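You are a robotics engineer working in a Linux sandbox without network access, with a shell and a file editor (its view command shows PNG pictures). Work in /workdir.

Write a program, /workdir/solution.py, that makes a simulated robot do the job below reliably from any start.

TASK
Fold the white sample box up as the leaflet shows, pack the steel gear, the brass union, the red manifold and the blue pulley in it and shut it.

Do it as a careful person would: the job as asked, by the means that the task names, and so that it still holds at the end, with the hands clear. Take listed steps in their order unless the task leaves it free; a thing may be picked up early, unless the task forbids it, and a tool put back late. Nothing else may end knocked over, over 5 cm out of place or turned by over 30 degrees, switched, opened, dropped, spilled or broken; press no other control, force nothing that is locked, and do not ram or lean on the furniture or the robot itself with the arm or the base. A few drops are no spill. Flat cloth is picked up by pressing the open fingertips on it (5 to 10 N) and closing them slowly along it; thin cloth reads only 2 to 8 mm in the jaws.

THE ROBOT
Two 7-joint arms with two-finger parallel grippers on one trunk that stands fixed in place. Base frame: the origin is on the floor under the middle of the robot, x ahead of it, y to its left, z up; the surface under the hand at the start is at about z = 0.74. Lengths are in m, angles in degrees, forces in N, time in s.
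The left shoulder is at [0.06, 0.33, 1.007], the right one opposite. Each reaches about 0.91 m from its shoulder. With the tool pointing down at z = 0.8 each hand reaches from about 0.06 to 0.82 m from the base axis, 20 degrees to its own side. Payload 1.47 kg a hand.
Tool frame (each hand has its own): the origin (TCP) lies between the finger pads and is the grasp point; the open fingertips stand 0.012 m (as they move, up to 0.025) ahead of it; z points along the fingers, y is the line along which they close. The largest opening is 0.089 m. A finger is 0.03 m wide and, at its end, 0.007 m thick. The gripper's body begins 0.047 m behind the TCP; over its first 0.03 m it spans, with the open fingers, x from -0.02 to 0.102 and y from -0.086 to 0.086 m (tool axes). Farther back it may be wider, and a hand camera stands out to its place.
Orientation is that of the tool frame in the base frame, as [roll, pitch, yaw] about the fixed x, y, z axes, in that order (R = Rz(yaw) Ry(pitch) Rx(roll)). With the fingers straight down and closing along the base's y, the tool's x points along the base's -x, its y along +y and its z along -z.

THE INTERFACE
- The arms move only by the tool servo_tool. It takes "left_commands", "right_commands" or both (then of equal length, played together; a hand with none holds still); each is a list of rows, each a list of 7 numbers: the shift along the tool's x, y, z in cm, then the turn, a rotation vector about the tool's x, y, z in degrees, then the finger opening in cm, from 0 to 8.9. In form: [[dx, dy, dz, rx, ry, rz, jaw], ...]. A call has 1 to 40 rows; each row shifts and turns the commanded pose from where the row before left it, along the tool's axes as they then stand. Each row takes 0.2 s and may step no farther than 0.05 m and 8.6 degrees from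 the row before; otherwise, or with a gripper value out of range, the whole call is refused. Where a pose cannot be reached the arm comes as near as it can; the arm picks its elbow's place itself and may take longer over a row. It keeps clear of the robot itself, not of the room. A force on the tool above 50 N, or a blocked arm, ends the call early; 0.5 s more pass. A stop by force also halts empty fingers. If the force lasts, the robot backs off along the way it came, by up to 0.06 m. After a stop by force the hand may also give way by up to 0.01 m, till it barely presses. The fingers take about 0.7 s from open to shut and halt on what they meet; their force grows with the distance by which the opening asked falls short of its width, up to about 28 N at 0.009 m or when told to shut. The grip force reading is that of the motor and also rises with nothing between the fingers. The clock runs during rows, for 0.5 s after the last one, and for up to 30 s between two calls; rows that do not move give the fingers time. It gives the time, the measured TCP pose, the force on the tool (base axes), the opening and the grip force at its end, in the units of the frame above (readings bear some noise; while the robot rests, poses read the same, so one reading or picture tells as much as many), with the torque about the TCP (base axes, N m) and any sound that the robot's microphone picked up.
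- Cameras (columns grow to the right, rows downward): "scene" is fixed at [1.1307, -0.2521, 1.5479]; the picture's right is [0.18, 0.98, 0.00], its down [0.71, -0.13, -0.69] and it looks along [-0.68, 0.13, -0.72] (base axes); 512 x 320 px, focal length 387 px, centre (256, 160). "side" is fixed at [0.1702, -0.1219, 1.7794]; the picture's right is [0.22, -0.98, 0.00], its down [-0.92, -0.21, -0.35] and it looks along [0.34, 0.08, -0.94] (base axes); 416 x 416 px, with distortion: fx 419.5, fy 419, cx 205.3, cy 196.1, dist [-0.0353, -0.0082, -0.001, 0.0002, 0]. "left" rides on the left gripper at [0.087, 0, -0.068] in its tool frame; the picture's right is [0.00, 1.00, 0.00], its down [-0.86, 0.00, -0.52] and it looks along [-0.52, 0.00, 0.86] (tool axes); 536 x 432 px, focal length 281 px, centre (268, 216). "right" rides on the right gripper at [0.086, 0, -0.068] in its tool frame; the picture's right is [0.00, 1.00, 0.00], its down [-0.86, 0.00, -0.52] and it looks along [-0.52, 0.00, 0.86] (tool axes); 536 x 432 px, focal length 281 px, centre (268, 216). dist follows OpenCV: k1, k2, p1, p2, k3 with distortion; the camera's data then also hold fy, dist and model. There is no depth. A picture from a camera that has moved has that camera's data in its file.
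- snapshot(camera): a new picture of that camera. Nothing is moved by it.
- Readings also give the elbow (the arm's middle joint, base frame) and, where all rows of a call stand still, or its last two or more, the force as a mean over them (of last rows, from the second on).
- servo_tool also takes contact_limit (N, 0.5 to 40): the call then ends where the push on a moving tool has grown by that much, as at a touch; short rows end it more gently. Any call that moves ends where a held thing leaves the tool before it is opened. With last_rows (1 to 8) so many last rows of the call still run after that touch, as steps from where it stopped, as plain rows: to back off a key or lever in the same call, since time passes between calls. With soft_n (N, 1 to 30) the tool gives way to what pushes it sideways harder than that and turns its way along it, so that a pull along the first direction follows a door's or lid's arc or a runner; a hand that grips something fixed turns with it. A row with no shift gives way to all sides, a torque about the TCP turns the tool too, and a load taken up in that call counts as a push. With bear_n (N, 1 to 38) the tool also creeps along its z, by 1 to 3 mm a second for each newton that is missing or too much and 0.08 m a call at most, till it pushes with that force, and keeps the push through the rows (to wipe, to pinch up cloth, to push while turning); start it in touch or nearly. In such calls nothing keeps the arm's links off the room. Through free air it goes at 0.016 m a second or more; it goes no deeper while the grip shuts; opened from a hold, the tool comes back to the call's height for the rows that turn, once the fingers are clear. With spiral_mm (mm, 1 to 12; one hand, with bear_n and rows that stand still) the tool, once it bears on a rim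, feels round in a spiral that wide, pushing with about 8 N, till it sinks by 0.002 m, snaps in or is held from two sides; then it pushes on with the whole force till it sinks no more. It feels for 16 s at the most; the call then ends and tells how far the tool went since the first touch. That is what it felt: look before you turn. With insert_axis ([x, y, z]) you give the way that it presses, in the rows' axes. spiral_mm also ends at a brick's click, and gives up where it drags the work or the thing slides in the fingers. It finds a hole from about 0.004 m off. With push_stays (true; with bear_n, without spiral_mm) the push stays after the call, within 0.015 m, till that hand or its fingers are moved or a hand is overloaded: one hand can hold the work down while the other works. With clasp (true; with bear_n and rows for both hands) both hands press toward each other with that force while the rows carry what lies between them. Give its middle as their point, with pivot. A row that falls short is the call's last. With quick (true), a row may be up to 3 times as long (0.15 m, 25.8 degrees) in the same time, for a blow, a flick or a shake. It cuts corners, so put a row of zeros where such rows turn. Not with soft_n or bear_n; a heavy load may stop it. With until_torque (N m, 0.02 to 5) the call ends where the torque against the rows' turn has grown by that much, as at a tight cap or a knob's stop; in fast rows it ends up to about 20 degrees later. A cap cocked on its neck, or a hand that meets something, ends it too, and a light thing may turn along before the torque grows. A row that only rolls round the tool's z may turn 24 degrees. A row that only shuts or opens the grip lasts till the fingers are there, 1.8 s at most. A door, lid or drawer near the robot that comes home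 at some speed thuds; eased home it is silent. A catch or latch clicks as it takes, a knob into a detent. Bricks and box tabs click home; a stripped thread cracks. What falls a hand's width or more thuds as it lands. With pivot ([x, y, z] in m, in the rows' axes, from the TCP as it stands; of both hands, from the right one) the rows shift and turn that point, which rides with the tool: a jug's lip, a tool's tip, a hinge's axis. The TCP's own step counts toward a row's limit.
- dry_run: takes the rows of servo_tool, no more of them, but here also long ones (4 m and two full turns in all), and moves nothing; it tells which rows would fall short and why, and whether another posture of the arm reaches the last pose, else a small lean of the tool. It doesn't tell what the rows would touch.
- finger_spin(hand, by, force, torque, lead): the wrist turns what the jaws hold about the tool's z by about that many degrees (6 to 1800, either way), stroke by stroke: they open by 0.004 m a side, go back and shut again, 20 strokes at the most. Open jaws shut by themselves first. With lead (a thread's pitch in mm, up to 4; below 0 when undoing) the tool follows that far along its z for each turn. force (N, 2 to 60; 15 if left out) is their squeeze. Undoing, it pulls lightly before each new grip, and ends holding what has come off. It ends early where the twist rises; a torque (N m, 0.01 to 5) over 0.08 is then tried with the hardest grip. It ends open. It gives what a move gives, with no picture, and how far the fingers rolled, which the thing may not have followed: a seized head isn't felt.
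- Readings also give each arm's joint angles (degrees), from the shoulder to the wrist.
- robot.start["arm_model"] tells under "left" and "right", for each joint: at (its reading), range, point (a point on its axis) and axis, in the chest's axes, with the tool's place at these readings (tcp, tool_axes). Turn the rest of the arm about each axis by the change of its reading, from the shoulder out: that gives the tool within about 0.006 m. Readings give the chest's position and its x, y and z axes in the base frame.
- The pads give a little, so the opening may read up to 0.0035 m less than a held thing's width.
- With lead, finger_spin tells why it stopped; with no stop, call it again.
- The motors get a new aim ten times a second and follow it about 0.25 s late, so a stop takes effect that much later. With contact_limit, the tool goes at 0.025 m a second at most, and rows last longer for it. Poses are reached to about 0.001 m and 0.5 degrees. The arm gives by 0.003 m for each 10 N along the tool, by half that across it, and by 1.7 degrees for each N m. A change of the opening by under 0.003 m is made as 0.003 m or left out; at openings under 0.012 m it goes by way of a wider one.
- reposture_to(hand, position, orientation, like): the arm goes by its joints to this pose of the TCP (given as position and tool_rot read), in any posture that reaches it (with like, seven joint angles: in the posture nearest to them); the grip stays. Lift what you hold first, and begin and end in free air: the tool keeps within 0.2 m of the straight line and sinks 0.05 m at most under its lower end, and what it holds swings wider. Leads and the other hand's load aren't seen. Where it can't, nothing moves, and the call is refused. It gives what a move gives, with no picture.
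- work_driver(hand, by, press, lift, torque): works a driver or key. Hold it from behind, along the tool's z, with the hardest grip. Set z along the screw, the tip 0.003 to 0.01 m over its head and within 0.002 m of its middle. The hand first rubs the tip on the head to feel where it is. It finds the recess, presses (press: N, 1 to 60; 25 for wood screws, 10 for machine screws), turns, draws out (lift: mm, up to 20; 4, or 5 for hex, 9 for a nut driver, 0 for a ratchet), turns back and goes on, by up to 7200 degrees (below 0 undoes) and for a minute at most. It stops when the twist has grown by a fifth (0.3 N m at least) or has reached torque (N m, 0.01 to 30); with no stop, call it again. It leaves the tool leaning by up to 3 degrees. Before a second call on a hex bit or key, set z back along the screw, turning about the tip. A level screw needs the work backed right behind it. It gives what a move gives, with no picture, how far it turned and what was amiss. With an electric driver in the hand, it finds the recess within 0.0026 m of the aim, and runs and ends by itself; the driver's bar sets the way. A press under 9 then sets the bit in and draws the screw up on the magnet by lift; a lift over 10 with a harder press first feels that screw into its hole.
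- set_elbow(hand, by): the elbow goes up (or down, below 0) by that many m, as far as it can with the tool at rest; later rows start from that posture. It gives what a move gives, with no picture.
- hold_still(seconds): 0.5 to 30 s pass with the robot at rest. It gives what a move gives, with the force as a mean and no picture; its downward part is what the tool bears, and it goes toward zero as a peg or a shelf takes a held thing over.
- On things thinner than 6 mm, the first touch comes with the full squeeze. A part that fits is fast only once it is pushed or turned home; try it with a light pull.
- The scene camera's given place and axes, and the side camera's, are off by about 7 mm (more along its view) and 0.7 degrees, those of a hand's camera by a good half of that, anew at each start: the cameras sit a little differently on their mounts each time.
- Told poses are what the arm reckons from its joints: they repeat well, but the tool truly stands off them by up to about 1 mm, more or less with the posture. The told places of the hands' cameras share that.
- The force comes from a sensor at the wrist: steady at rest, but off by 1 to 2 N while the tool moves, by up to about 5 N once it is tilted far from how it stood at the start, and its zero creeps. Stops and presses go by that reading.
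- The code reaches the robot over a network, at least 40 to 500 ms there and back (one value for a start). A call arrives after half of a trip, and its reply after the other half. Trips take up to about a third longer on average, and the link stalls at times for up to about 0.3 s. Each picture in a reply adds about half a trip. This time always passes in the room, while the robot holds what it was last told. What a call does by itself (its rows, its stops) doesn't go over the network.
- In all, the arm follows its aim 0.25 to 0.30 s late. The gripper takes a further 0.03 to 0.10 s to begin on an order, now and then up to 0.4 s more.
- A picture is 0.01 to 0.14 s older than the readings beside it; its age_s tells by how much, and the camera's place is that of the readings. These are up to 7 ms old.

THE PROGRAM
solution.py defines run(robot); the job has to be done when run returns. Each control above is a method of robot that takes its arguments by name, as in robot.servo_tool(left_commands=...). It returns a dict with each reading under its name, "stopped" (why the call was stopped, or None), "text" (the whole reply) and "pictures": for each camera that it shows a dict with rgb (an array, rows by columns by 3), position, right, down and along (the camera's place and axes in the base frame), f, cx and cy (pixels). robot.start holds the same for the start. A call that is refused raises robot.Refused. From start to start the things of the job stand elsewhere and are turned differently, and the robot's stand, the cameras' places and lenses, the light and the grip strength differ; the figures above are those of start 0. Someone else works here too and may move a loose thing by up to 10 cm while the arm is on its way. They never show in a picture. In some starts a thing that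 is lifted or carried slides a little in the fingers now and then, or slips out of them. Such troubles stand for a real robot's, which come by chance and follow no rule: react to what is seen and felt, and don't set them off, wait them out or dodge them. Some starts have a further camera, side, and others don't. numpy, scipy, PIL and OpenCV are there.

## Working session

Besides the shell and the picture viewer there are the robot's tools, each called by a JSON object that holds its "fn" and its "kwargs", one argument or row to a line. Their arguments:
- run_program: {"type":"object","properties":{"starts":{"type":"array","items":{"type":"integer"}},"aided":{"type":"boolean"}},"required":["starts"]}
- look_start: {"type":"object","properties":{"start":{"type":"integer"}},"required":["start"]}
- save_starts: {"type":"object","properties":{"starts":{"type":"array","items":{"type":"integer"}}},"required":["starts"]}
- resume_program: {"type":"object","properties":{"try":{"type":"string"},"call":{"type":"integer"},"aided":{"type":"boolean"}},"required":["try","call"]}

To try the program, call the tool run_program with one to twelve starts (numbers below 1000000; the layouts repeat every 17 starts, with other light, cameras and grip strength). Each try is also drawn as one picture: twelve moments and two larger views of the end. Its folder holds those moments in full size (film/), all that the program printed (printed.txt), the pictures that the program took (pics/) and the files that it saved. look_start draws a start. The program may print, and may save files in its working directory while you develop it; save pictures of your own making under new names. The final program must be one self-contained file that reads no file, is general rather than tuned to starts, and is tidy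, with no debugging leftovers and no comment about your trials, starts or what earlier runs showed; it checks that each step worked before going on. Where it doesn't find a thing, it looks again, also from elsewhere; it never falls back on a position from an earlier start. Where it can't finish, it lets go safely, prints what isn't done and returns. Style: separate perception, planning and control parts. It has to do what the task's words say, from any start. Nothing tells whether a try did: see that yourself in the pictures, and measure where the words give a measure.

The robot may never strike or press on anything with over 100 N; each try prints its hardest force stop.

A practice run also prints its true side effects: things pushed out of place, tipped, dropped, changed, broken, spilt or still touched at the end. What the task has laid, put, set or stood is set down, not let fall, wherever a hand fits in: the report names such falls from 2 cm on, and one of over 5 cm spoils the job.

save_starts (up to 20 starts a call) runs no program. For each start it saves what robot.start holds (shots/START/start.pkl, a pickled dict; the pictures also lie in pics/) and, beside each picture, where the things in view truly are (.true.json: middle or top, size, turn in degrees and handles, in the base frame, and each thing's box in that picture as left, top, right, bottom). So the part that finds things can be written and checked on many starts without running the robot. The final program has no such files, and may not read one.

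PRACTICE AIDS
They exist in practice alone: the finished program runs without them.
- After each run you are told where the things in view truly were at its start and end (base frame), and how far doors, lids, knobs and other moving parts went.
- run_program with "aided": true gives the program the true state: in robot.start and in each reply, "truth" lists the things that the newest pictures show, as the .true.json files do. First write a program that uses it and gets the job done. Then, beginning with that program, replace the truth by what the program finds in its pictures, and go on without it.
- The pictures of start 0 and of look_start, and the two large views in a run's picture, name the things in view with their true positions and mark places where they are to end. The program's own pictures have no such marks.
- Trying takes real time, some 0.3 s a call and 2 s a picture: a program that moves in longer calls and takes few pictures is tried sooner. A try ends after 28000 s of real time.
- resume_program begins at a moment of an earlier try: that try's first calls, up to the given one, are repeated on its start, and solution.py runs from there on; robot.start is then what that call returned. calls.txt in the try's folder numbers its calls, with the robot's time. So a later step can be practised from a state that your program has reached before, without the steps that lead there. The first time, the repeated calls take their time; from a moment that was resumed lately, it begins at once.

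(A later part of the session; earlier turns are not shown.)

{"fn": "run_program", "kwargs": {
  "starts": [51,52,53,54,55,56,57,58,59,60,61,62]
}}

```text
start 51: the program ran to its end; ended at 928 s after 441 calls; force stops 0; side effects: none; picture: runs/052_start51/film.png
truly, at the start (base frame, m): white sample box middle [0.447, 0.0, 0.741], turned -10.0 degrees; steel gear middle [0.616, -0.354, 0.748], turned -10.0 degrees; white sample box inside top [0.447, 0.002, 0.743], turned -10.0 degrees; brass union middle [0.467, -0.336, 0.751], turned -12.0 degrees; red manifold middle [0.684, -0.426, 0.749], turned 4.0 degrees; blue pulley middle [0.608, -0.245, 0.749], turned -15.0 degrees; white sample box right side middle [0.562, -0.02, 0.741], turned to 0.0 degrees (shut 90.0, open 0.0); white sample box front wall middle [0.426, -0.12, 0.741], turned to -0.0 degrees (shut 90.0, open 0.0); white sample box back wall middle [0.467, 0.121, 0.741], turned to -0.0 degrees (shut 90.0, open 0.0); white sample box left side middle [0.331, 0.02, 0.741], turned to 0.0 degrees (shut 90.0, open 0.0); white sample box wall top middle [0.421, -0.149, 0.741], turned to -0.0 degrees (shut 90.0, open 0.0); white sample box right front ear middle [0.541, -0.14, 0.741], turned to -0.0 degrees (shut 90.0, open 0.0); white sample box right back ear middle [0.583, 0.1, 0.741], turned to 0.0 degrees (shut 90.0, open 0.0); white sample box inner wall middle [0.416, -0.177, 0.741], turned to -0.0 degrees (shut 90.0, open 0.0); white sample box left front ear middle [0.311, -0.1, 0.741], turned to -0.0 degrees (shut 90.0, open 0.0); white sample box left back ear middle [0.352, 0.14, 0.741], turned to 0.0 degrees (shut 90.0, open 0.0)
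truly, at the end (base frame, m): white sample box middle [0.473, 0.041, 0.741], turned -1.0 degrees; steel gear middle [0.51, 0.073, 0.751], turned -13.0 degrees; white sample box inside top [0.473, 0.043, 0.743], turned -1.0 degrees; brass union middle [0.437, 0.007, 0.754], turned -1.0 degrees; red manifold middle [0.509, 0.005, 0.752], turned -1.0 degrees; blue pulley middle [0.436, 0.075, 0.752], turned -109.0 degrees; white sample box wall top middle [0.471, -0.052, 0.793], turned to 80.8 degrees (shut 90.0, open 0.0); white sample box front wall middle [0.471, -0.056, 0.767], turned to 89.5 degrees (shut 90.0, open 0.0); white sample box inner wall middle [0.471, -0.049, 0.768], turned to 98.3 degrees (shut 90.0, open 0.0); white sample box lid flap middle [0.471, -0.045, 0.765], turned to 87.7 degrees (shut 90.0, open 0.0); white sample box left front ear middle [0.409, -0.051, 0.767], turned to 89.6 degrees (shut 90.0, open 0.0); white sample box right front ear middle [0.534, -0.054, 0.767], turned to 89.6 degrees (shut 90.0, open 0.0); white sample box lid middle [0.473, 0.046, 0.789], turned to 92.4 degrees (shut 90.0, open 0.0); white sample box left lid wing middle [0.389, 0.045, 0.769], turned to 96.5 degrees (shut 90.0, open 0.0); white sample box right lid wing middle [0.558, 0.042, 0.769], turned to 95.9 degrees (shut 90.0, open 0.0); white sample box left side middle [0.382, 0.043, 0.767], turned to 89.7 degrees (shut 90.0, open 0.0)
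truly, parts that move: white sample box right side turns from 90 (shut) to 0 (open) degrees: 0 at the start, 0 to 157.9 on the way, 89.4 at the end; white sample box front wall turns from 90 (shut) to 0 (open) degrees: -0 at the start, -0 to 90.5 on the way, 89.5 at the end; white sample box back wall turns from 90 (shut) to 0 (open) degrees: -0 at the start, -0 to 90.5 on the way, 89.6 at the end; white sample box left side turns from 90 (shut) to 0 (open) degrees: 0 at the start, 0 to 156.8 on the way, 89.7 at the end; white sample box wall top turns from 90 (shut) to 0 (open) degrees: -0 at the start, -0 to 97.4 on the way, 80.8 at the end; white sample box right front ear turns from 90 (shut) to 0 (open) degrees: -0 at the start, -69 to 161.5 on the way, 89.6 at the end; white sample box right back ear turns from 90 (shut) to 0 (open) degrees: 0 at the start, -68.9 to 158.5 on the way, 89.6 at the end; white sample box inner wall turns from 90 (shut) to 0 (open) degrees: -0 at the start, -0 to 109.1 on the way, 98.3 at the end
blue pulley: it is no longer under the hand
blue pulley: the part slipped out of the fingers
The box is folded, packed and shut.

start 52: the program ran to its end; ended at 979 s after 489 calls; force stops 0; side effects: none; picture: runs/052_start52/film.png
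truly, at the start (base frame, m): white sample box middle [0.539, 0.033, 0.741], turned 34.0 degrees; steel gear middle [0.395, -0.298, 0.748], turned 150.0 degrees; white sample box inside top [0.538, 0.034, 0.743], turned 34.0 degrees; brass union middle [0.646, -0.25, 0.751], turned 138.0 degrees; red manifold middle [0.302, -0.17, 0.749], turned -170.0 degrees; blue pulley middle [0.498, -0.23, 0.749], turned -21.0 degrees; white sample box back wall middle [0.47, 0.134, 0.741], turned to -0.0 degrees (shut 90.0, open 0.0); white sample box left back ear middle [0.374, 0.068, 0.741], turned to 0.0 degrees (shut 90.0, open 0.0); white sample box right back ear middle [0.567, 0.199, 0.741], turned to 0.0 degrees (shut 90.0, open 0.0); white sample box left side middle [0.442, -0.033, 0.741], turned to 0.0 degrees (shut 90.0, open 0.0); white sample box right side middle [0.636, 0.098, 0.741], turned to 0.0 degrees (shut 90.0, open 0.0); white sample box lid middle [0.404, 0.231, 0.741], turned to 0.0 degrees (shut 90.0, open 0.0); white sample box front wall middle [0.607, -0.069, 0.741], turned to -0.0 degrees (shut 90.0, open 0.0); white sample box left lid wing middle [0.314, 0.173, 0.741], turned to 0.0 degrees (shut 90.0, open 0.0); white sample box right lid wing middle [0.491, 0.294, 0.741], turned to 0.0 degrees (shut 90.0, open 0.0); white sample box wall top middle [0.624, -0.092, 0.741], turned to -0.0 degrees (shut 90.0, open 0.0)
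truly, at the end (base frame, m): white sample box middle [0.473, 0.059, 0.741], turned 1.0 degrees; steel gear middle [0.509, 0.093, 0.751], turned 151.0 degrees; white sample box inside top [0.473, 0.061, 0.743], turned 1.0 degrees; brass union middle [0.436, 0.024, 0.754], turned -180.0 degrees; red manifold middle [0.509, 0.024, 0.752], turned -179.0 degrees; blue pulley middle [0.436, 0.092, 0.752], turned -35.0 degrees; white sample box wall top middle [0.474, -0.034, 0.793], turned to 81.8 degrees (shut 90.0, open 0.0); white sample box front wall middle [0.474, -0.038, 0.767], turned to 89.5 degrees (shut 90.0, open 0.0); white sample box inner wall middle [0.474, -0.031, 0.768], turned to 97.3 degrees (shut 90.0, open 0.0); white sample box lid flap middle [0.474, -0.027, 0.765], turned to 88.1 degrees (shut 90.0, open 0.0); white sample box left front ear middle [0.412, -0.035, 0.767], turned to 89.6 degrees (shut 90.0, open 0.0); white sample box right front ear middle [0.536, -0.034, 0.767], turned to 89.6 degrees (shut 90.0, open 0.0); white sample box lid middle [0.473, 0.064, 0.789], turned to 92.1 degrees (shut 90.0, open 0.0); white sample box left lid wing middle [0.388, 0.061, 0.769], turned to 95.4 degrees (shut 90.0, open 0.0); white sample box right lid wing middle [0.558, 0.062, 0.769], turned to 96.9 degrees (shut 90.0, open 0.0); white sample box left side middle [0.381, 0.058, 0.767], turned to 89.4 degrees (shut 90.0, open 0.0)
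truly, parts that move: white sample box back wall turns from 90 (shut) to 0 (open) degrees: -0 at the start, -0 to 90.5 on the way, 90 at the end; white sample box left back ear turns from 90 (shut) to 0 (open) degrees: 0 at the start, -67.5 to 160.3 on the way, 89.6 at the end; white sample box right back ear turns from 90 (shut) to 0 (open) degrees: 0 at the start, -71.4 to 157.5 on the way, 89.6 at the end; white sample box left side turns from 90 (shut) to 0 (open) degrees: 0 at the start, 0 to 157.4 on the way, 89.4 at the end; white sample box right side turns from 90 (shut) to 0 (open) degrees: 0 at the start, 0 to 158.6 on the way, 89.4 at the end; white sample box lid turns from 90 (shut) to 0 (open) degrees: 0 at the start, -1.8 to 92.1 on the way, 92.1 at the end; white sample box front wall turns from 90 (shut) to 0 (open) degrees: -0 at the start, -0 to 90.5 on the way, 89.5 at the end; white sample box left lid wing turns from 90 (shut) to 0 (open) degrees: 0 at the start, 0 to 159.6 on the way, 95.4 at the end
folding the far side: the pad slid off the edge of the far side
folding the far wing: the pad slid off the edge of the far wing
brass union: the part slipped out of the fingers
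The box is folded, packed and shut.

start 53: the program ran to its end; ended at 1069 s after 503 calls; force stops 0; side effects: none; picture: runs/052_start53/film.png
truly, at the start (base frame, m): white sample box middle [0.628, -0.023, 0.741], turned 11.0 degrees; steel gear middle [0.832, -0.216, 0.748], turned 59.0 degrees; white sample box inside top [0.628, -0.021, 0.743], turned 11.0 degrees; brass union middle [0.507, -0.219, 0.751], turned -157.0 degrees; red manifold middle [0.563, -0.315, 0.749], turned -76.0 degrees; blue pulley middle [0.715, -0.303, 0.749], turned -44.0 degrees; white sample box left back ear middle [0.491, 0.075, 0.741], turned to 0.0 degrees (shut 90.0, open 0.0); white sample box left lid wing middle [0.478, 0.196, 0.741], turned to 0.0 degrees (shut 90.0, open 0.0); white sample box back wall middle [0.606, 0.097, 0.741], turned to -0.0 degrees (shut 90.0, open 0.0); white sample box left front ear middle [0.536, -0.165, 0.741], turned to -0.0 degrees (shut 90.0, open 0.0); white sample box left side middle [0.513, -0.045, 0.741], turned to 0.0 degrees (shut 90.0, open 0.0); white sample box lid middle [0.584, 0.212, 0.741], turned to 0.0 degrees (shut 90.0, open 0.0); white sample box inner wall middle [0.661, -0.2, 0.741], turned to 0.0 degrees (shut 90.0, open 0.0); white sample box wall top middle [0.656, -0.172, 0.741], turned to -0.0 degrees (shut 90.0, open 0.0); white sample box front wall middle [0.651, -0.143, 0.741], turned to -0.0 degrees (shut 90.0, open 0.0); white sample box lid flap middle [0.564, 0.323, 0.741], turned to 0.0 degrees (shut 90.0, open 0.0)
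truly, at the end (base frame, m): white sample box middle [0.502, -0.006, 0.741], turned 0.0 degrees; steel gear middle [0.54, 0.028, 0.751], turned 59.0 degrees; white sample box inside top [0.502, -0.004, 0.743], turned 0.0 degrees; brass union middle [0.468, -0.041, 0.754], turned 180.0 degrees; red manifold middle [0.537, -0.041, 0.752], turned 0.0 degrees; blue pulley middle [0.467, 0.028, 0.752], turned -44.0 degrees; white sample box wall top middle [0.502, -0.099, 0.793], turned to 81.1 degrees (shut 90.0, open 0.0); white sample box front wall middle [0.502, -0.103, 0.767], turned to 89.5 degrees (shut 90.0, open 0.0); white sample box inner wall middle [0.502, -0.096, 0.768], turned to 98.0 degrees (shut 90.0, open 0.0); white sample box lid flap middle [0.502, -0.092, 0.765], turned to 87.8 degrees (shut 90.0, open 0.0); white sample box right front ear middle [0.564, -0.099, 0.767], turned to 89.6 degrees (shut 90.0, open 0.0); white sample box left front ear middle [0.44, -0.099, 0.767], turned to 89.6 degrees (shut 90.0, open 0.0); white sample box lid middle [0.502, -0.001, 0.789], turned to 92.4 degrees (shut 90.0, open 0.0); white sample box right lid wing middle [0.586, -0.003, 0.769], turned to 97.1 degrees (shut 90.0, open 0.0); white sample box left lid wing middle [0.417, -0.003, 0.769], turned to 95.2 degrees (shut 90.0, open 0.0); white sample box left side middle [0.41, -0.006, 0.767], turned to 90.0 degrees (shut 90.0, open 0.0)
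truly, parts that move: white sample box left back ear turns from 90 (shut) to 0 (open) degrees: 0 at the start, -68.2 to 161.9 on the way, 89.6 at the end; white sample box left lid wing turns from 90 (shut) to 0 (open) degrees: 0 at the start, 0 to 159.4 on the way, 95.2 at the end; white sample box back wall turns from 90 (shut) to 0 (open) degrees: -0 at the start, -0.1 to 90.5 on the way, 89.7 at the end; white sample box left front ear turns from 90 (shut) to 0 (open) degrees: -0 at the start, -68.2 to 168.4 on the way, 89.6 at the end; white sample box left side turns from 90 (shut) to 0 (open) degrees: 0 at the start, 0 to 157.6 on the way, 90 at the end; white sample box lid turns from 90 (shut) to 0 (open) degrees: 0 at the start, -1.6 to 92.4 on the way, 92.4 at the end; white sample box inner wall turns from 90 (shut) to 0 (open) degrees: 0 at the start, 0 to 108.7 on the way, 98 at the end; white sample box wall top turns from 90 (shut) to 0 (open) degrees: -0 at the start, -0 to 98 on the way, 81.1 at the end
folding the far side: the pad slid off the edge of the far side
folding the far wing: the pad slid off the edge of the far wing
The box is folded, packed and shut.

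start 54: the program ran to its end; ended at 1078 s after 482 calls; force stops 0; side effects: none; picture: runs/052_start54/film.png
truly, at the start (base frame, m): white sample box middle [0.591, 0.085, 0.741], turned 28.0 degrees; steel gear middle [0.799, -0.221, 0.748], turned -155.0 degrees; white sample box inside top [0.59, 0.086, 0.743], turned 28.0 degrees; brass union middle [0.7, -0.169, 0.751], turned -33.0 degrees; red manifold middle [0.622, -0.206, 0.749], turned 117.0 degrees; blue pulley middle [0.463, -0.246, 0.749], turned -156.0 degrees; white sample box left back ear middle [0.431, 0.138, 0.741], turned to 0.0 degrees (shut 90.0, open 0.0); white sample box left side middle [0.487, 0.03, 0.741], turned to 0.0 degrees (shut 90.0, open 0.0); white sample box left front ear middle [0.545, -0.078, 0.741], turned to -0.0 degrees (shut 90.0, open 0.0); white sample box left lid wing middle [0.383, 0.249, 0.741], turned to 0.0 degrees (shut 90.0, open 0.0); white sample box back wall middle [0.534, 0.193, 0.741], turned to 0.0 degrees (shut 90.0, open 0.0); white sample box lid middle [0.479, 0.296, 0.741], turned to 0.0 degrees (shut 90.0, open 0.0); white sample box front wall middle [0.648, -0.023, 0.741], turned to -0.0 degrees (shut 90.0, open 0.0); white sample box inner wall middle [0.675, -0.074, 0.741], turned to 0.0 degrees (shut 90.0, open 0.0); white sample box wall top middle [0.662, -0.049, 0.741], turned to 0.0 degrees (shut 90.0, open 0.0)
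truly, at the end (base frame, m): white sample box middle [0.515, -0.001, 0.741], turned 1.0 degrees; steel gear middle [0.549, 0.032, 0.751], turned -167.0 degrees; white sample box inside top [0.515, 0.001, 0.743], turned 1.0 degrees; brass union middle [0.478, -0.036, 0.754], turned 1.0 degrees; red manifold middle [0.552, -0.036, 0.752], turned -179.0 degrees; blue pulley middle [0.478, 0.032, 0.752], turned -155.0 degrees; white sample box wall top middle [0.516, -0.095, 0.793], turned to 81.5 degrees (shut 90.0, open 0.0); white sample box front wall middle [0.516, -0.098, 0.767], turned to 89.5 degrees (shut 90.0, open 0.0); white sample box inner wall middle [0.516, -0.091, 0.768], turned to 97.6 degrees (shut 90.0, open 0.0); white sample box lid flap middle [0.516, -0.086, 0.765], turned to 85.5 degrees (shut 90.0, open 0.0); white sample box right front ear middle [0.579, -0.093, 0.767], turned to 89.6 degrees (shut 90.0, open 0.0); white sample box left front ear middle [0.454, -0.096, 0.767], turned to 89.6 degrees (shut 90.0, open 0.0); white sample box lid middle [0.514, 0.006, 0.789], turned to 94.3 degrees (shut 90.0, open 0.0); white sample box right lid wing middle [0.6, 0.005, 0.769], turned to 94.7 degrees (shut 90.0, open 0.0); white sample box right side middle [0.606, 0.001, 0.767], turned to 89.6 degrees (shut 90.0, open 0.0); white sample box left side middle [0.423, -0.003, 0.767], turned to 89.6 degrees (shut 90.0, open 0.0)
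truly, parts that move: white sample box left back ear turns from 90 (shut) to 0 (open) degrees: 0 at the start, -67.9 to 158.6 on the way, 89.5 at the end; white sample box left side turns from 90 (shut) to 0 (open) degrees: 0 at the start, 0 to 157.6 on the way, 89.6 at the end; white sample box left front ear turns from 90 (shut) to 0 (open) degrees: -0 at the start, -67.9 to 168.8 on the way, 89.6 at the end; white sample box left lid wing turns from 90 (shut) to 0 (open) degrees: 0 at the start, 0 to 158.4 on the way, 94.4 at the end; white sample box back wall turns from 90 (shut) to 0 (open) degrees: 0 at the start, 0 to 90.5 on the way, 87.8 at the end; white sample box lid turns from 90 (shut) to 0 (open) degrees: 0 at the start, -1.8 to 94.4 on the way, 94.3 at the end; white sample box front wall turns from 90 (shut) to 0 (open) degrees: -0 at the start, -0 to 90.5 on the way, 89.5 at the end; white sample box inner wall turns from 90 (shut) to 0 (open) degrees: 0 at the start, 0 to 107.8 on the way, 97.6 at the end
red manifold: it is no longer under the hand
The box is folded, packed and shut.

start 55: the program ran to its end; ended at 1029 s after 443 calls; force stops 0; side effects: none; picture: runs/052_start55/film.png
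truly, at the start (base frame, m): white sample box middle [0.446, -0.032, 0.741], turned 21.0 degrees; steel gear middle [0.404, -0.238, 0.748], turned -130.0 degrees; white sample box inside top [0.445, -0.03, 0.743], turned 21.0 degrees; brass union middle [0.708, -0.286, 0.751], turned -56.0 degrees; red manifold middle [0.592, -0.387, 0.749], turned -7.0 degrees; blue pulley middle [0.387, -0.321, 0.749], turned 1.0 degrees; white sample box back wall middle [0.402, 0.082, 0.741], turned to -0.0 degrees (shut 90.0, open 0.0); white sample box left back ear middle [0.293, 0.04, 0.741], turned to 0.0 degrees (shut 90.0, open 0.0); white sample box left side middle [0.336, -0.074, 0.741], turned to 0.0 degrees (shut 90.0, open 0.0); white sample box right back ear middle [0.511, 0.123, 0.741], turned to 0.0 degrees (shut 90.0, open 0.0); white sample box lid middle [0.36, 0.191, 0.741], turned to 0.0 degrees (shut 90.0, open 0.0); white sample box right side middle [0.555, 0.01, 0.741], turned to 0.0 degrees (shut 90.0, open 0.0); white sample box left lid wing middle [0.259, 0.156, 0.741], turned to 0.0 degrees (shut 90.0, open 0.0); white sample box right lid wing middle [0.459, 0.233, 0.741], turned to 0.0 degrees (shut 90.0, open 0.0); white sample box front wall middle [0.489, -0.146, 0.741], turned to -0.0 degrees (shut 90.0, open 0.0); white sample box left front ear middle [0.38, -0.188, 0.741], turned to -0.0 degrees (shut 90.0, open 0.0)
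truly, at the end (base frame, m): white sample box middle [0.471, 0.038, 0.741], turned 1.0 degrees; steel gear middle [0.506, 0.072, 0.751], turned -126.0 degrees; brass union middle [0.432, 0.002, 0.754], turned 1.0 degrees; red manifold middle [0.506, 0.004, 0.752], turned 1.0 degrees; blue pulley middle [0.433, 0.07, 0.752], turned 2.0 degrees; white sample box wall top middle [0.472, -0.056, 0.793], turned to 81.0 degrees (shut 90.0, open 0.0); white sample box front wall middle [0.472, -0.059, 0.767], turned to 89.5 degrees (shut 90.0, open 0.0); white sample box inner wall middle [0.472, -0.052, 0.768], turned to 98.1 degrees (shut 90.0, open 0.0); white sample box lid flap middle [0.472, -0.048, 0.765], turned to 85.4 degrees (shut 90.0, open 0.0); white sample box right front ear middle [0.535, -0.055, 0.767], turned to 89.6 degrees (shut 90.0, open 0.0); white sample box left front ear middle [0.41, -0.057, 0.767], turned to 89.6 degrees (shut 90.0, open 0.0); white sample box lid middle [0.471, 0.045, 0.789], turned to 94.4 degrees (shut 90.0, open 0.0); white sample box left lid wing middle [0.386, 0.04, 0.769], turned to 95.8 degrees (shut 90.0, open 0.0); white sample box left side middle [0.379, 0.036, 0.767], turned to 90.2 degrees (shut 90.0, open 0.0); white sample box right side middle [0.562, 0.039, 0.767], turned to 89.6 degrees (shut 90.0, open 0.0); white sample box back wall middle [0.469, 0.135, 0.767], turned to 87.7 degrees (shut 90.0, open 0.0)
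truly, parts that move: white sample box back wall turns from 90 (shut) to 0 (open) degrees: -0 at the start, -0.1 to 90.5 on the way, 87.7 at the end; white sample box left back ear turns from 90 (shut) to 0 (open) degrees: 0 at the start, -67.8 to 159.7 on the way, 89.5 at the end; white sample box left side turns from 90 (shut) to 0 (open) degrees: 0 at the start, 0 to 157.5 on the way, 90.2 at the end; white sample box right back ear turns from 90 (shut) to 0 (open) degrees: 0 at the start, -70.7 to 157.8 on the way, 89.5 at the end; white sample box lid turns from 90 (shut) to 0 (open) degrees: 0 at the start, -1.5 to 94.4 on the way, 94.4 at the end; white sample box right side turns from 90 (shut) to 0 (open) degrees: 0 at the start, 0 to 158.4 on the way, 89.6 at the end; white sample box left lid wing turns from 90 (shut) to 0 (open) degrees: 0 at the start, 0 to 160.8 on the way, 95.8 at the end; white sample box right lid wing turns from 90 (shut) to 0 (open) degrees: 0 at the start, 0 to 159.5 on the way, 94.9 at the end
folding the far wing: the pad slid off the edge of the far wing
The box is folded, packed and shut.

start 56: the program ran to its end; ended at 950 s after 468 calls; force stops 0; side effects: none; picture: runs/052_start56/film.png
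truly, at the start (base frame, m): white sample box middle [0.559, 0.054, 0.741], turned -26.0 degrees; steel gear middle [0.712, -0.144, 0.748], turned 33.0 degrees; white sample box inside top [0.559, 0.056, 0.743], turned -26.0 degrees; brass union middle [0.513, -0.237, 0.751], turned 50.0 degrees; red manifold middle [0.594, -0.3, 0.749], turned 147.0 degrees; blue pulley middle [0.405, -0.247, 0.749], turned 106.0 degrees; white sample box left side middle [0.453, 0.105, 0.741], turned to 0.0 degrees (shut 90.0, open 0.0); white sample box left front ear middle [0.4, -0.005, 0.741], turned to 0.0 degrees (shut 90.0, open 0.0); white sample box inner wall middle [0.48, -0.107, 0.741], turned to 0.0 degrees (shut 90.0, open 0.0); white sample box right front ear middle [0.61, -0.107, 0.741], turned to -0.0 degrees (shut 90.0, open 0.0); white sample box wall top middle [0.493, -0.082, 0.741], turned to 0.0 degrees (shut 90.0, open 0.0); white sample box left back ear middle [0.507, 0.215, 0.741], turned to 0.0 degrees (shut 90.0, open 0.0); white sample box front wall middle [0.505, -0.056, 0.741], turned to 0.0 degrees (shut 90.0, open 0.0); white sample box back wall middle [0.612, 0.164, 0.741], turned to 0.0 degrees (shut 90.0, open 0.0); white sample box left lid wing middle [0.569, 0.319, 0.741], turned to 0.0 degrees (shut 90.0, open 0.0); white sample box right side middle [0.664, 0.003, 0.741], turned to 0.0 degrees (shut 90.0, open 0.0)
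truly, at the end (base frame, m): white sample box middle [0.474, 0.041, 0.741], turned -1.0 degrees; steel gear middle [0.511, 0.074, 0.751], turned 14.0 degrees; white sample box inside top [0.474, 0.043, 0.743], turned -1.0 degrees; brass union middle [0.435, 0.007, 0.754], turned -1.0 degrees; blue pulley middle [0.439, 0.075, 0.752], turned 90.0 degrees; white sample box wall top middle [0.472, -0.053, 0.793], turned to 81.1 degrees (shut 90.0, open 0.0); white sample box front wall middle [0.472, -0.056, 0.767], turned to 89.5 degrees (shut 90.0, open 0.0); white sample box inner wall middle [0.472, -0.049, 0.768], turned to 98.0 degrees (shut 90.0, open 0.0); white sample box lid flap middle [0.472, -0.045, 0.765], turned to 88.2 degrees (shut 90.0, open 0.0); white sample box left front ear middle [0.41, -0.051, 0.767], turned to 89.6 degrees (shut 90.0, open 0.0); white sample box right front ear middle [0.534, -0.054, 0.767], turned to 89.6 degrees (shut 90.0, open 0.0); white sample box lid middle [0.474, 0.046, 0.789], turned to 92.1 degrees (shut 90.0, open 0.0); white sample box left lid wing middle [0.389, 0.045, 0.769], turned to 95.9 degrees (shut 90.0, open 0.0); white sample box right lid wing middle [0.558, 0.041, 0.769], turned to 97.2 degrees (shut 90.0, open 0.0); white sample box left side middle [0.382, 0.043, 0.767], turned to 89.4 degrees (shut 90.0, open 0.0); white sample box right side middle [0.566, 0.039, 0.767], turned to 89.4 degrees (shut 90.0, open 0.0)
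truly, parts that move: white sample box left side turns from 90 (shut) to 0 (open) degrees: 0 at the start, 0 to 155.6 on the way, 89.4 at the end; white sample box left front ear turns from 90 (shut) to 0 (open) degrees: 0 at the start, -61.8 to 164.4 on the way, 89.6 at the end; white sample box inner wall turns from 90 (shut) to 0 (open) degrees: 0 at the start, 0 to 108.4 on the way, 98 at the end; white sample box right front ear turns from 90 (shut) to 0 (open) degrees: -0 at the start, -71.7 to 161.6 on the way, 89.6 at the end; white sample box wall top turns from 90 (shut) to 0 (open) degrees: 0 at the start, 0 to 97.9 on the way, 81.1 at the end; white sample box left back ear turns from 90 (shut) to 0 (open) degrees: 0 at the start, -61.8 to 159.9 on the way, 89.6 at the end; white sample box front wall turns from 90 (shut) to 0 (open) degrees: 0 at the start, 0 to 90.5 on the way, 89.5 at the end; white sample box back wall turns from 90 (shut) to 0 (open) degrees: 0 at the start, 0 to 90.5 on the way, 90 at the end
blue pulley: the part slipped out of the fingers
The box is folded, packed and shut.

start 57: the program ran to its end; ended at 913 s after 475 calls; force stops 0; side effects: none; picture: runs/052_start57/film.png
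truly, at the start (base frame, m): white sample box middle [0.599, 0.055, 0.741], turned -25.0 degrees; steel gear middle [0.618, -0.234, 0.748], turned -103.0 degrees; white sample box inside top [0.6, 0.056, 0.743], turned -25.0 degrees; brass union middle [0.588, -0.387, 0.751], turned -127.0 degrees; red manifold middle [0.528, -0.29, 0.749], turned 93.0 degrees; blue pulley middle [0.669, -0.316, 0.749], turned -5.0 degrees; white sample box left front ear middle [0.442, -0.008, 0.741], turned to -0.0 degrees (shut 90.0, open 0.0); white sample box left side middle [0.493, 0.104, 0.741], turned to 0.0 degrees (shut 90.0, open 0.0); white sample box front wall middle [0.549, -0.056, 0.741], turned to -0.0 degrees (shut 90.0, open 0.0); white sample box wall top middle [0.537, -0.083, 0.741], turned to -0.0 degrees (shut 90.0, open 0.0); white sample box inner wall middle [0.525, -0.108, 0.741], turned to 0.0 degrees (shut 90.0, open 0.0); white sample box left back ear middle [0.544, 0.214, 0.741], turned to 0.0 degrees (shut 90.0, open 0.0); white sample box right front ear middle [0.655, -0.105, 0.741], turned to -0.0 degrees (shut 90.0, open 0.0); white sample box back wall middle [0.65, 0.166, 0.741], turned to -0.0 degrees (shut 90.0, open 0.0); white sample box right side middle [0.706, 0.006, 0.741], turned to 0.0 degrees (shut 90.0, open 0.0); white sample box right back ear middle [0.756, 0.117, 0.741], turned to 0.0 degrees (shut 90.0, open 0.0)
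truly, at the end (base frame, m): white sample box middle [0.504, 0.001, 0.741], turned 0.0 degrees; steel gear middle [0.542, 0.036, 0.751], turned -104.0 degrees; white sample box inside top [0.504, 0.003, 0.743], turned 0.0 degrees; brass union middle [0.469, -0.033, 0.754], turned 180.0 degrees; red manifold middle [0.54, -0.032, 0.752], turned 0.0 degrees; blue pulley middle [0.468, 0.035, 0.765], turned -180.0 degrees; white sample box wall top middle [0.504, -0.092, 0.793], turned to 81.3 degrees (shut 90.0, open 0.0); white sample box front wall middle [0.504, -0.095, 0.767], turned to 89.5 degrees (shut 90.0, open 0.0); white sample box inner wall middle [0.504, -0.088, 0.768], turned to 97.8 degrees (shut 90.0, open 0.0); white sample box lid flap middle [0.504, -0.085, 0.765], turned to 88.1 degrees (shut 90.0, open 0.0); white sample box left front ear middle [0.442, -0.092, 0.767], turned to 89.6 degrees (shut 90.0, open 0.0); white sample box right front ear middle [0.567, -0.092, 0.767], turned to 89.6 degrees (shut 90.0, open 0.0); white sample box lid middle [0.504, 0.006, 0.789], turned to 92.1 degrees (shut 90.0, open 0.0); white sample box left lid wing middle [0.419, 0.004, 0.769], turned to 95.2 degrees (shut 90.0, open 0.0); white sample box right lid wing middle [0.589, 0.004, 0.769], turned to 96.3 degrees (shut 90.0, open 0.0); white sample box left side middle [0.413, 0.001, 0.767], turned to 89.4 degrees (shut 90.0, open 0.0)
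truly, parts that move: white sample box left front ear turns from 90 (shut) to 0 (open) degrees: -0 at the start, -67.5 to 167.6 on the way, 89.6 at the end; white sample box left side turns from 90 (shut) to 0 (open) degrees: 0 at the start, -0.1 to 157.4 on the way, 89.4 at the end; white sample box front wall turns from 90 (shut) to 0 (open) degrees: -0 at the start, -0 to 90.5 on the way, 89.5 at the end; white sample box wall top turns from 90 (shut) to 0 (open) degrees: -0 at the start, -0 to 97.9 on the way, 81.3 at the end; white sample box inner wall turns from 90 (shut) to 0 (open) degrees: 0 at the start, 0 to 109.2 on the way, 97.8 at the end; white sample box left back ear turns from 90 (shut) to 0 (open) degrees: 0 at the start, -67.5 to 158.3 on the way, 89.6 at the end; white sample box right front ear turns from 90 (shut) to 0 (open) degrees: -0 at the start, -70.6 to 161.7 on the way, 89.6 at the end; white sample box back wall turns from 90 (shut) to 0 (open) degrees: -0 at the start, -0.1 to 90.5 on the way, 90 at the end
blue pulley: the part slipped out of the fingers
The box is folded, packed and shut.

start 58: the program ran to its end; ended at 984 s after 431 calls; force stops 0; side effects: none; picture: runs/052_start58/film.png
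truly, at the start (base frame, m): white sample box middle [0.574, -0.013, 0.741], turned 26.0 degrees; steel gear middle [0.734, -0.262, 0.748], turned -72.0 degrees; white sample box inside top [0.573, -0.011, 0.743], turned 26.0 degrees; brass union middle [0.637, -0.296, 0.751], turned -88.0 degrees; red manifold middle [0.609, -0.378, 0.749], turned 74.0 degrees; blue pulley middle [0.507, -0.343, 0.749], turned -134.0 degrees; white sample box left back ear middle [0.415, 0.044, 0.741], turned to 0.0 degrees (shut 90.0, open 0.0); white sample box back wall middle [0.52, 0.097, 0.741], turned to -0.0 degrees (shut 90.0, open 0.0); white sample box left side middle [0.469, -0.065, 0.741], turned to 0.0 degrees (shut 90.0, open 0.0); white sample box left lid wing middle [0.371, 0.157, 0.741], turned to 0.0 degrees (shut 90.0, open 0.0); white sample box lid middle [0.468, 0.202, 0.741], turned to 0.0 degrees (shut 90.0, open 0.0); white sample box right back ear middle [0.625, 0.148, 0.741], turned to 0.0 degrees (shut 90.0, open 0.0); white sample box right side middle [0.679, 0.039, 0.741], turned to 0.0 degrees (shut 90.0, open 0.0); white sample box left front ear middle [0.524, -0.175, 0.741], turned to -0.0 degrees (shut 90.0, open 0.0); white sample box front wall middle [0.628, -0.123, 0.741], turned to -0.0 degrees (shut 90.0, open 0.0); white sample box right lid wing middle [0.563, 0.252, 0.741], turned to 0.0 degrees (shut 90.0, open 0.0)
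truly, at the end (base frame, m): white sample box middle [0.511, 0.002, 0.741], turned 1.0 degrees; steel gear middle [0.547, 0.035, 0.751], turned -73.0 degrees; white sample box inside top [0.511, 0.004, 0.743], turned 1.0 degrees; brass union middle [0.478, -0.034, 0.754], turned -179.0 degrees; red manifold middle [0.546, -0.033, 0.752], turned 1.0 degrees; blue pulley middle [0.474, 0.034, 0.752], turned -134.0 degrees; white sample box wall top middle [0.513, -0.092, 0.793], turned to 81.4 degrees (shut 90.0, open 0.0); white sample box front wall middle [0.513, -0.095, 0.767], turned to 89.5 degrees (shut 90.0, open 0.0); white sample box inner wall middle [0.513, -0.088, 0.768], turned to 97.7 degrees (shut 90.0, open 0.0); white sample box lid flap middle [0.513, -0.084, 0.765], turned to 87.8 degrees (shut 90.0, open 0.0); white sample box left front ear middle [0.451, -0.093, 0.767], turned to 89.6 degrees (shut 90.0, open 0.0); white sample box right front ear middle [0.575, -0.09, 0.767], turned to 89.6 degrees (shut 90.0, open 0.0); white sample box lid middle [0.511, 0.007, 0.789], turned to 92.3 degrees (shut 90.0, open 0.0); white sample box left lid wing middle [0.427, 0.003, 0.769], turned to 96.4 degrees (shut 90.0, open 0.0); white sample box right lid wing middle [0.596, 0.006, 0.769], turned to 96.4 degrees (shut 90.0, open 0.0); white sample box left side middle [0.42, 0.0, 0.767], turned to 89.5 degrees (shut 90.0, open 0.0)
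truly, parts that move: white sample box left back ear turns from 90 (shut) to 0 (open) degrees: 0 at the start, -67.2 to 159.6 on the way, 89.6 at the end; white sample box back wall turns from 90 (shut) to 0 (open) degrees: -0 at the start, -0.1 to 90.5 on the way, 89.7 at the end; white sample box left side turns from 90 (shut) to 0 (open) degrees: 0 at the start, 0 to 157.3 on the way, 89.5 at the end; white sample box left lid wing turns from 90 (shut) to 0 (open) degrees: 0 at the start, 0 to 161.3 on the way, 96.4 at the end; white sample box lid turns from 90 (shut) to 0 (open) degrees: 0 at the start, -1.6 to 92.3 on the way, 92.3 at the end; white sample box right back ear turns from 90 (shut) to 0 (open) degrees: 0 at the start, -70.3 to 157.2 on the way, 89.6 at the end; white sample box right side turns from 90 (shut) to 0 (open) degrees: 0 at the start, 0 to 158.3 on the way, 89.4 at the end; white sample box left front ear turns from 90 (shut) to 0 (open) degrees: -0 at the start, -67.2 to 165 on the way, 89.6 at the end
The box is folded, packed and shut.

start 59: the program ran to its end; ended at 953 s after 476 calls; force stops 0; side effects: none; picture: runs/052_start59/film.png
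truly, at the start (base frame, m): white sample box middle [0.469, 0.109, 0.741], turned -6.0 degrees; steel gear middle [0.403, -0.376, 0.748], turned -107.0 degrees; white sample box inside top [0.469, 0.11, 0.743], turned -6.0 degrees; brass union middle [0.388, -0.163, 0.751], turned -96.0 degrees; red manifold middle [0.565, -0.138, 0.749], turned 96.0 degrees; blue pulley middle [0.338, -0.272, 0.749], turned -23.0 degrees; white sample box left side middle [0.352, 0.12, 0.741], turned to 0.0 degrees (shut 90.0, open 0.0); white sample box left front ear middle [0.34, -0.001, 0.741], turned to -0.0 degrees (shut 90.0, open 0.0); white sample box front wall middle [0.457, -0.013, 0.741], turned to -0.0 degrees (shut 90.0, open 0.0); white sample box wall top middle [0.454, -0.042, 0.741], turned to -0.0 degrees (shut 90.0, open 0.0); white sample box inner wall middle [0.451, -0.07, 0.741], turned to 0.0 degrees (shut 90.0, open 0.0); white sample box left back ear middle [0.365, 0.242, 0.741], turned to 0.0 degrees (shut 90.0, open 0.0); white sample box back wall middle [0.481, 0.23, 0.741], turned to -0.0 degrees (shut 90.0, open 0.0); white sample box right side middle [0.586, 0.097, 0.741], turned to 0.0 degrees (shut 90.0, open 0.0); white sample box right front ear middle [0.573, -0.025, 0.741], turned to -0.0 degrees (shut 90.0, open 0.0); white sample box right back ear middle [0.598, 0.218, 0.741], turned to 0.0 degrees (shut 90.0, open 0.0)
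truly, at the end (base frame, m): white sample box middle [0.416, 0.077, 0.741], turned 0.0 degrees; steel gear middle [0.453, 0.111, 0.751], turned -92.0 degrees; white sample box inside top [0.416, 0.079, 0.743], turned 0.0 degrees; brass union middle [0.38, 0.043, 0.754], turned -180.0 degrees; red manifold middle [0.453, 0.043, 0.752], turned 1.0 degrees; blue pulley middle [0.381, 0.111, 0.752], turned -37.0 degrees; white sample box wall top middle [0.416, -0.016, 0.793], turned to 80.9 degrees (shut 90.0, open 0.0); white sample box front wall middle [0.416, -0.019, 0.767], turned to 89.5 degrees (shut 90.0, open 0.0); white sample box inner wall middle [0.416, -0.012, 0.768], turned to 98.2 degrees (shut 90.0, open 0.0); white sample box lid flap middle [0.416, -0.009, 0.765], turned to 88.2 degrees (shut 90.0, open 0.0); white sample box left front ear middle [0.354, -0.016, 0.767], turned to 89.6 degrees (shut 90.0, open 0.0); white sample box lid middle [0.416, 0.082, 0.789], turned to 92.1 degrees (shut 90.0, open 0.0); white sample box right lid wing middle [0.501, 0.08, 0.769], turned to 95.5 degrees (shut 90.0, open 0.0); white sample box left lid wing middle [0.331, 0.079, 0.769], turned to 94.7 degrees (shut 90.0, open 0.0); white sample box right side middle [0.508, 0.078, 0.767], turned to 89.4 degrees (shut 90.0, open 0.0); white sample box left side middle [0.324, 0.077, 0.767], turned to 89.4 degrees (shut 90.0, open 0.0)
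truly, parts that move: white sample box left side turns from 90 (shut) to 0 (open) degrees: 0 at the start, 0 to 157.9 on the way, 89.4 at the end; white sample box left front ear turns from 90 (shut) to 0 (open) degrees: -0 at the start, -69 to 164.6 on the way, 89.6 at the end; white sample box front wall turns from 90 (shut) to 0 (open) degrees: -0 at the start, -0 to 90.5 on the way, 89.5 at the end; white sample box wall top turns from 90 (shut) to 0 (open) degrees: -0 at the start, -0 to 98 on the way, 80.9 at the end; white sample box inner wall turns from 90 (shut) to 0 (open) degrees: 0 at the start, 0 to 108 on the way, 98.2 at the end; white sample box left back ear turns from 90 (shut) to 0 (open) degrees: 0 at the start, -68.9 to 160.2 on the way, 89.6 at the end; white sample box back wall turns from 90 (shut) to 0 (open) degrees: -0 at the start, -0 to 90.5 on the way, 90 at the end; white sample box right side turns from 90 (shut) to 0 (open) degrees: 0 at the start, 0 to 158.5 on the way, 89.4 at the end
folding the near wing: the pad slid off the edge of the near wing
The box is folded, packed and shut.

start 60: the program ran to its end; ended at 904 s after 475 calls; force stops 0; side effects: none; picture: runs/052_start60/film.png
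truly, at the start (base frame, m): white sample box middle [0.441, 0.005, 0.741], turned -27.0 degrees; steel gear middle [0.3, -0.278, 0.748], turned -75.0 degrees; white sample box inside top [0.441, 0.007, 0.743], turned -27.0 degrees; brass union middle [0.532, -0.279, 0.751], turned 138.0 degrees; red manifold middle [0.376, -0.305, 0.749], turned -67.0 degrees; blue pulley middle [0.361, -0.423, 0.749], turned -14.0 degrees; white sample box back wall middle [0.496, 0.114, 0.741], turned to -0.0 degrees (shut 90.0, open 0.0); white sample box right side middle [0.545, -0.048, 0.741], turned to 0.0 degrees (shut 90.0, open 0.0); white sample box left side middle [0.336, 0.059, 0.741], turned to 0.0 degrees (shut 90.0, open 0.0); white sample box right back ear middle [0.6, 0.061, 0.741], turned to 0.0 degrees (shut 90.0, open 0.0); white sample box left back ear middle [0.392, 0.167, 0.741], turned to 0.0 degrees (shut 90.0, open 0.0); white sample box front wall middle [0.385, -0.104, 0.741], turned to -0.0 degrees (shut 90.0, open 0.0); white sample box wall top middle [0.372, -0.129, 0.741], turned to -0.0 degrees (shut 90.0, open 0.0); white sample box right front ear middle [0.489, -0.157, 0.741], turned to -0.0 degrees (shut 90.0, open 0.0); white sample box left front ear middle [0.281, -0.051, 0.741], turned to -0.0 degrees (shut 90.0, open 0.0); white sample box lid middle [0.549, 0.219, 0.741], turned to 0.0 degrees (shut 90.0, open 0.0)
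truly, at the end (base frame, m): white sample box middle [0.457, 0.035, 0.741], turned -8.0 degrees; steel gear middle [0.497, 0.063, 0.751], turned -98.0 degrees; white sample box inside top [0.458, 0.037, 0.743], turned -8.0 degrees; brass union middle [0.415, 0.006, 0.754], turned 171.0 degrees; red manifold middle [0.484, -0.005, 0.752], turned -8.0 degrees; blue pulley middle [0.423, 0.073, 0.752], turned -9.0 degrees; white sample box wall top middle [0.444, -0.057, 0.793], turned to 81.3 degrees (shut 90.0, open 0.0); white sample box front wall middle [0.443, -0.06, 0.767], turned to 89.5 degrees (shut 90.0, open 0.0); white sample box inner wall middle [0.444, -0.053, 0.768], turned to 97.8 degrees (shut 90.0, open 0.0); white sample box lid flap middle [0.445, -0.05, 0.765], turned to 88.1 degrees (shut 90.0, open 0.0); white sample box left front ear middle [0.382, -0.048, 0.767], turned to 89.6 degrees (shut 90.0, open 0.0); white sample box right front ear middle [0.506, -0.066, 0.767], turned to 89.6 degrees (shut 90.0, open 0.0); white sample box lid middle [0.458, 0.04, 0.789], turned to 92.1 degrees (shut 90.0, open 0.0); white sample box left lid wing middle [0.374, 0.05, 0.769], turned to 97.2 degrees (shut 90.0, open 0.0); white sample box left side middle [0.367, 0.049, 0.767], turned to 89.4 degrees (shut 90.0, open 0.0); white sample box right side middle [0.548, 0.022, 0.767], turned to 89.4 degrees (shut 90.0, open 0.0)
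truly, parts that move: white sample box back wall turns from 90 (shut) to 0 (open) degrees: -0 at the start, -0.1 to 90.5 on the way, 90 at the end; white sample box right side turns from 90 (shut) to 0 (open) degrees: 0 at the start, 0 to 158.1 on the way, 89.4 at the end; white sample box left side turns from 90 (shut) to 0 (open) degrees: 0 at the start, 0 to 157.6 on the way, 89.4 at the end; white sample box right back ear turns from 90 (shut) to 0 (open) degrees: 0 at the start, -69.6 to 157.7 on the way, 89.6 at the end; white sample box left back ear turns from 90 (shut) to 0 (open) degrees: 0 at the start, -68 to 161.3 on the way, 89.6 at the end; white sample box front wall turns from 90 (shut) to 0 (open) degrees: -0 at the start, -0 to 90.5 on the way, 89.5 at the end; white sample box wall top turns from 90 (shut) to 0 (open) degrees: -0 at the start, -0 to 97.8 on the way, 81.3 at the end; white sample box right front ear turns from 90 (shut) to 0 (open) degrees: -0 at the start, -69.7 to 162.6 on the way, 89.6 at the end
folding the far wing: the pad slid off the edge of the far wing
The box is folded, packed and shut.

start 61: the program ran to its end; ended at 903 s after 437 calls; force stops 0; side effects: none; picture: runs/052_start61/film.png
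truly, at the start (base frame, m): white sample box middle [0.515, 0.129, 0.741], turned -15.0 degrees; steel gear middle [0.734, -0.241, 0.748], turned -74.0 degrees; white sample box inside top [0.515, 0.131, 0.743], turned -15.0 degrees; brass union middle [0.62, -0.251, 0.751], turned 117.0 degrees; red manifold middle [0.48, -0.192, 0.749], turned -81.0 degrees; blue pulley middle [0.464, -0.348, 0.749], turned -131.0 degrees; white sample box left front ear middle [0.37, 0.041, 0.741], turned to -0.0 degrees (shut 90.0, open 0.0); white sample box left side middle [0.401, 0.159, 0.741], turned to 0.0 degrees (shut 90.0, open 0.0); white sample box front wall middle [0.483, 0.011, 0.741], turned to -0.0 degrees (shut 90.0, open 0.0); white sample box wall top middle [0.475, -0.017, 0.741], turned to -0.0 degrees (shut 90.0, open 0.0); white sample box inner wall middle [0.468, -0.044, 0.741], turned to -0.0 degrees (shut 90.0, open 0.0); white sample box left back ear middle [0.433, 0.277, 0.741], turned to 0.0 degrees (shut 90.0, open 0.0); white sample box back wall middle [0.546, 0.247, 0.741], turned to -0.0 degrees (shut 90.0, open 0.0); white sample box right front ear middle [0.596, -0.02, 0.741], turned to -0.0 degrees (shut 90.0, open 0.0); white sample box right side middle [0.628, 0.099, 0.741], turned to 0.0 degrees (shut 90.0, open 0.0); white sample box right back ear middle [0.659, 0.216, 0.741], turned to 0.0 degrees (shut 90.0, open 0.0)
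truly, at the end (base frame, m): white sample box middle [0.476, 0.045, 0.741], turned 0.0 degrees; steel gear middle [0.512, 0.078, 0.751], turned -90.0 degrees; brass union middle [0.439, 0.01, 0.754], turned 179.0 degrees; red manifold middle [0.51, 0.01, 0.752], turned 0.0 degrees; blue pulley middle [0.439, 0.079, 0.752], turned -132.0 degrees; white sample box wall top middle [0.475, -0.048, 0.793], turned to 81.5 degrees (shut 90.0, open 0.0); white sample box front wall middle [0.475, -0.051, 0.767], turned to 89.5 degrees (shut 90.0, open 0.0); white sample box inner wall middle [0.475, -0.044, 0.768], turned to 97.6 degrees (shut 90.0, open 0.0); white sample box lid flap middle [0.475, -0.041, 0.765], turned to 87.8 degrees (shut 90.0, open 0.0); white sample box left front ear middle [0.412, -0.048, 0.767], turned to 89.6 degrees (shut 90.0, open 0.0); white sample box right front ear middle [0.537, -0.049, 0.767], turned to 89.6 degrees (shut 90.0, open 0.0); white sample box lid middle [0.476, 0.051, 0.789], turned to 92.4 degrees (shut 90.0, open 0.0); white sample box left lid wing middle [0.39, 0.049, 0.769], turned to 95.2 degrees (shut 90.0, open 0.0); white sample box right lid wing middle [0.561, 0.047, 0.769], turned to 95.1 degrees (shut 90.0, open 0.0); white sample box left side middle [0.384, 0.046, 0.767], turned to 89.6 degrees (shut 90.0, open 0.0); white sample box right side middle [0.567, 0.045, 0.767], turned to 89.4 degrees (shut 90.0, open 0.0)
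truly, parts that move: white sample box left front ear turns from 90 (shut) to 0 (open) degrees: -0 at the start, -68.1 to 169.5 on the way, 89.6 at the end; white sample box left side turns from 90 (shut) to 0 (open) degrees: 0 at the start, 0 to 157.6 on the way, 89.6 at the end; white sample box front wall turns from 90 (shut) to 0 (open) degrees: -0 at the start, -0 to 90.5 on the way, 89.5 at the end; white sample box wall top turns from 90 (shut) to 0 (open) degrees: -0 at the start, -0 to 97.9 on the way, 81.5 at the end; white sample box inner wall turns from 90 (shut) to 0 (open) degrees: -0 at the start, -0 to 109.1 on the way, 97.6 at the end; white sample box left back ear turns from 90 (shut) to 0 (open) degrees: 0 at the start, -68 to 160.7 on the way, 89.6 at the end; white sample box back wall turns from 90 (shut) to 0 (open) degrees: -0 at the start, -0 to 90.5 on the way, 89.7 at the end; white sample box right front ear turns from 90 (shut) to 0 (open) degrees: -0 at the start, -72 to 160.6 on the way, 89.6 at the end
The box is folded, packed and shut.

start 62: the program ran to its end; ended at 919 s after 441 calls; force stops 0; side effects: none; picture: runs/052_start62/film.png
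truly, at the start (base frame, m): white sample box middle [0.458, 0.055, 0.741], turned -12.0 degrees; steel gear middle [0.481, -0.219, 0.748], turned -174.0 degrees; white sample box inside top [0.459, 0.056, 0.743], turned -12.0 degrees; brass union middle [0.295, -0.245, 0.751], turned 102.0 degrees; red manifold middle [0.617, -0.21, 0.749], turned -114.0 degrees; blue pulley middle [0.507, -0.312, 0.749], turned 7.0 degrees; white sample box back wall middle [0.483, 0.174, 0.741], turned to -0.0 degrees (shut 90.0, open 0.0); white sample box left side middle [0.344, 0.078, 0.741], turned to 0.0 degrees (shut 90.0, open 0.0); white sample box right side middle [0.573, 0.031, 0.741], turned to 0.0 degrees (shut 90.0, open 0.0); white sample box front wall middle [0.434, -0.065, 0.741], turned to -0.0 degrees (shut 90.0, open 0.0); white sample box left back ear middle [0.369, 0.198, 0.741], turned to 0.0 degrees (shut 90.0, open 0.0); white sample box right back ear middle [0.598, 0.15, 0.741], turned to 0.0 degrees (shut 90.0, open 0.0); white sample box wall top middle [0.428, -0.093, 0.741], turned to -0.0 degrees (shut 90.0, open 0.0); white sample box left front ear middle [0.319, -0.042, 0.741], turned to -0.0 degrees (shut 90.0, open 0.0); white sample box right front ear middle [0.548, -0.089, 0.741], turned to -0.0 degrees (shut 90.0, open 0.0); white sample box inner wall middle [0.422, -0.121, 0.741], turned to 0.0 degrees (shut 90.0, open 0.0)
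truly, at the end (base frame, m): white sample box middle [0.461, 0.059, 0.741], turned -3.0 degrees; steel gear middle [0.499, 0.09, 0.751], turned 167.0 degrees; white sample box inside top [0.461, 0.061, 0.743], turned -3.0 degrees; brass union middle [0.424, 0.025, 0.754], turned -3.0 degrees; red manifold middle [0.495, 0.023, 0.752], turned 178.0 degrees; blue pulley middle [0.427, 0.094, 0.752], turned 4.0 degrees; white sample box wall top middle [0.456, -0.035, 0.793], turned to 81.1 degrees (shut 90.0, open 0.0); white sample box front wall middle [0.456, -0.038, 0.767], turned to 89.5 degrees (shut 90.0, open 0.0); white sample box inner wall middle [0.457, -0.031, 0.768], turned to 98.0 degrees (shut 90.0, open 0.0); white sample box lid flap middle [0.457, -0.026, 0.765], turned to 85.4 degrees (shut 90.0, open 0.0); white sample box left front ear middle [0.394, -0.032, 0.767], turned to 89.6 degrees (shut 90.0, open 0.0); white sample box right front ear middle [0.519, -0.037, 0.767], turned to 89.6 degrees (shut 90.0, open 0.0); white sample box lid middle [0.461, 0.066, 0.789], turned to 94.4 degrees (shut 90.0, open 0.0); white sample box left lid wing middle [0.376, 0.067, 0.769], turned to 96.8 degrees (shut 90.0, open 0.0); white sample box right lid wing middle [0.546, 0.059, 0.769], turned to 94.4 degrees (shut 90.0, open 0.0); white sample box left side middle [0.369, 0.063, 0.767], turned to 89.6 degrees (shut 90.0, open 0.0)
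truly, parts that move: white sample box back wall turns from 90 (shut) to 0 (open) degrees: -0 at the start, -0 to 90.5 on the way, 87.7 at the end; white sample box left side turns from 90 (shut) to 0 (open) degrees: 0 at the start, 0 to 156.2 on the way, 89.6 at the end; white sample box right side turns from 90 (shut) to 0 (open) degrees: 0 at the start, 0 to 158.7 on the way, 89.6 at the end; white sample box front wall turns from 90 (shut) to 0 (open) degrees: -0 at the start, -0 to 90.5 on the way, 89.5 at the end; white sample box left back ear turns from 90 (shut) to 0 (open) degrees: 0 at the start, -63.7 to 160.9 on the way, 89.4 at the end; white sample box right back ear turns from 90 (shut) to 0 (open) degrees: 0 at the start, -71.6 to 159 on the way, 89.6 at the end; white sample box wall top turns from 90 (shut) to 0 (open) degrees: -0 at the start, -0 to 97.2 on the way, 81.1 at the end; white sample box left front ear turns from 90 (shut) to 0 (open) degrees: -0 at the start, -63.8 to 164.8 on the way, 89.6 at the end
The box is folded, packed and shut.
```

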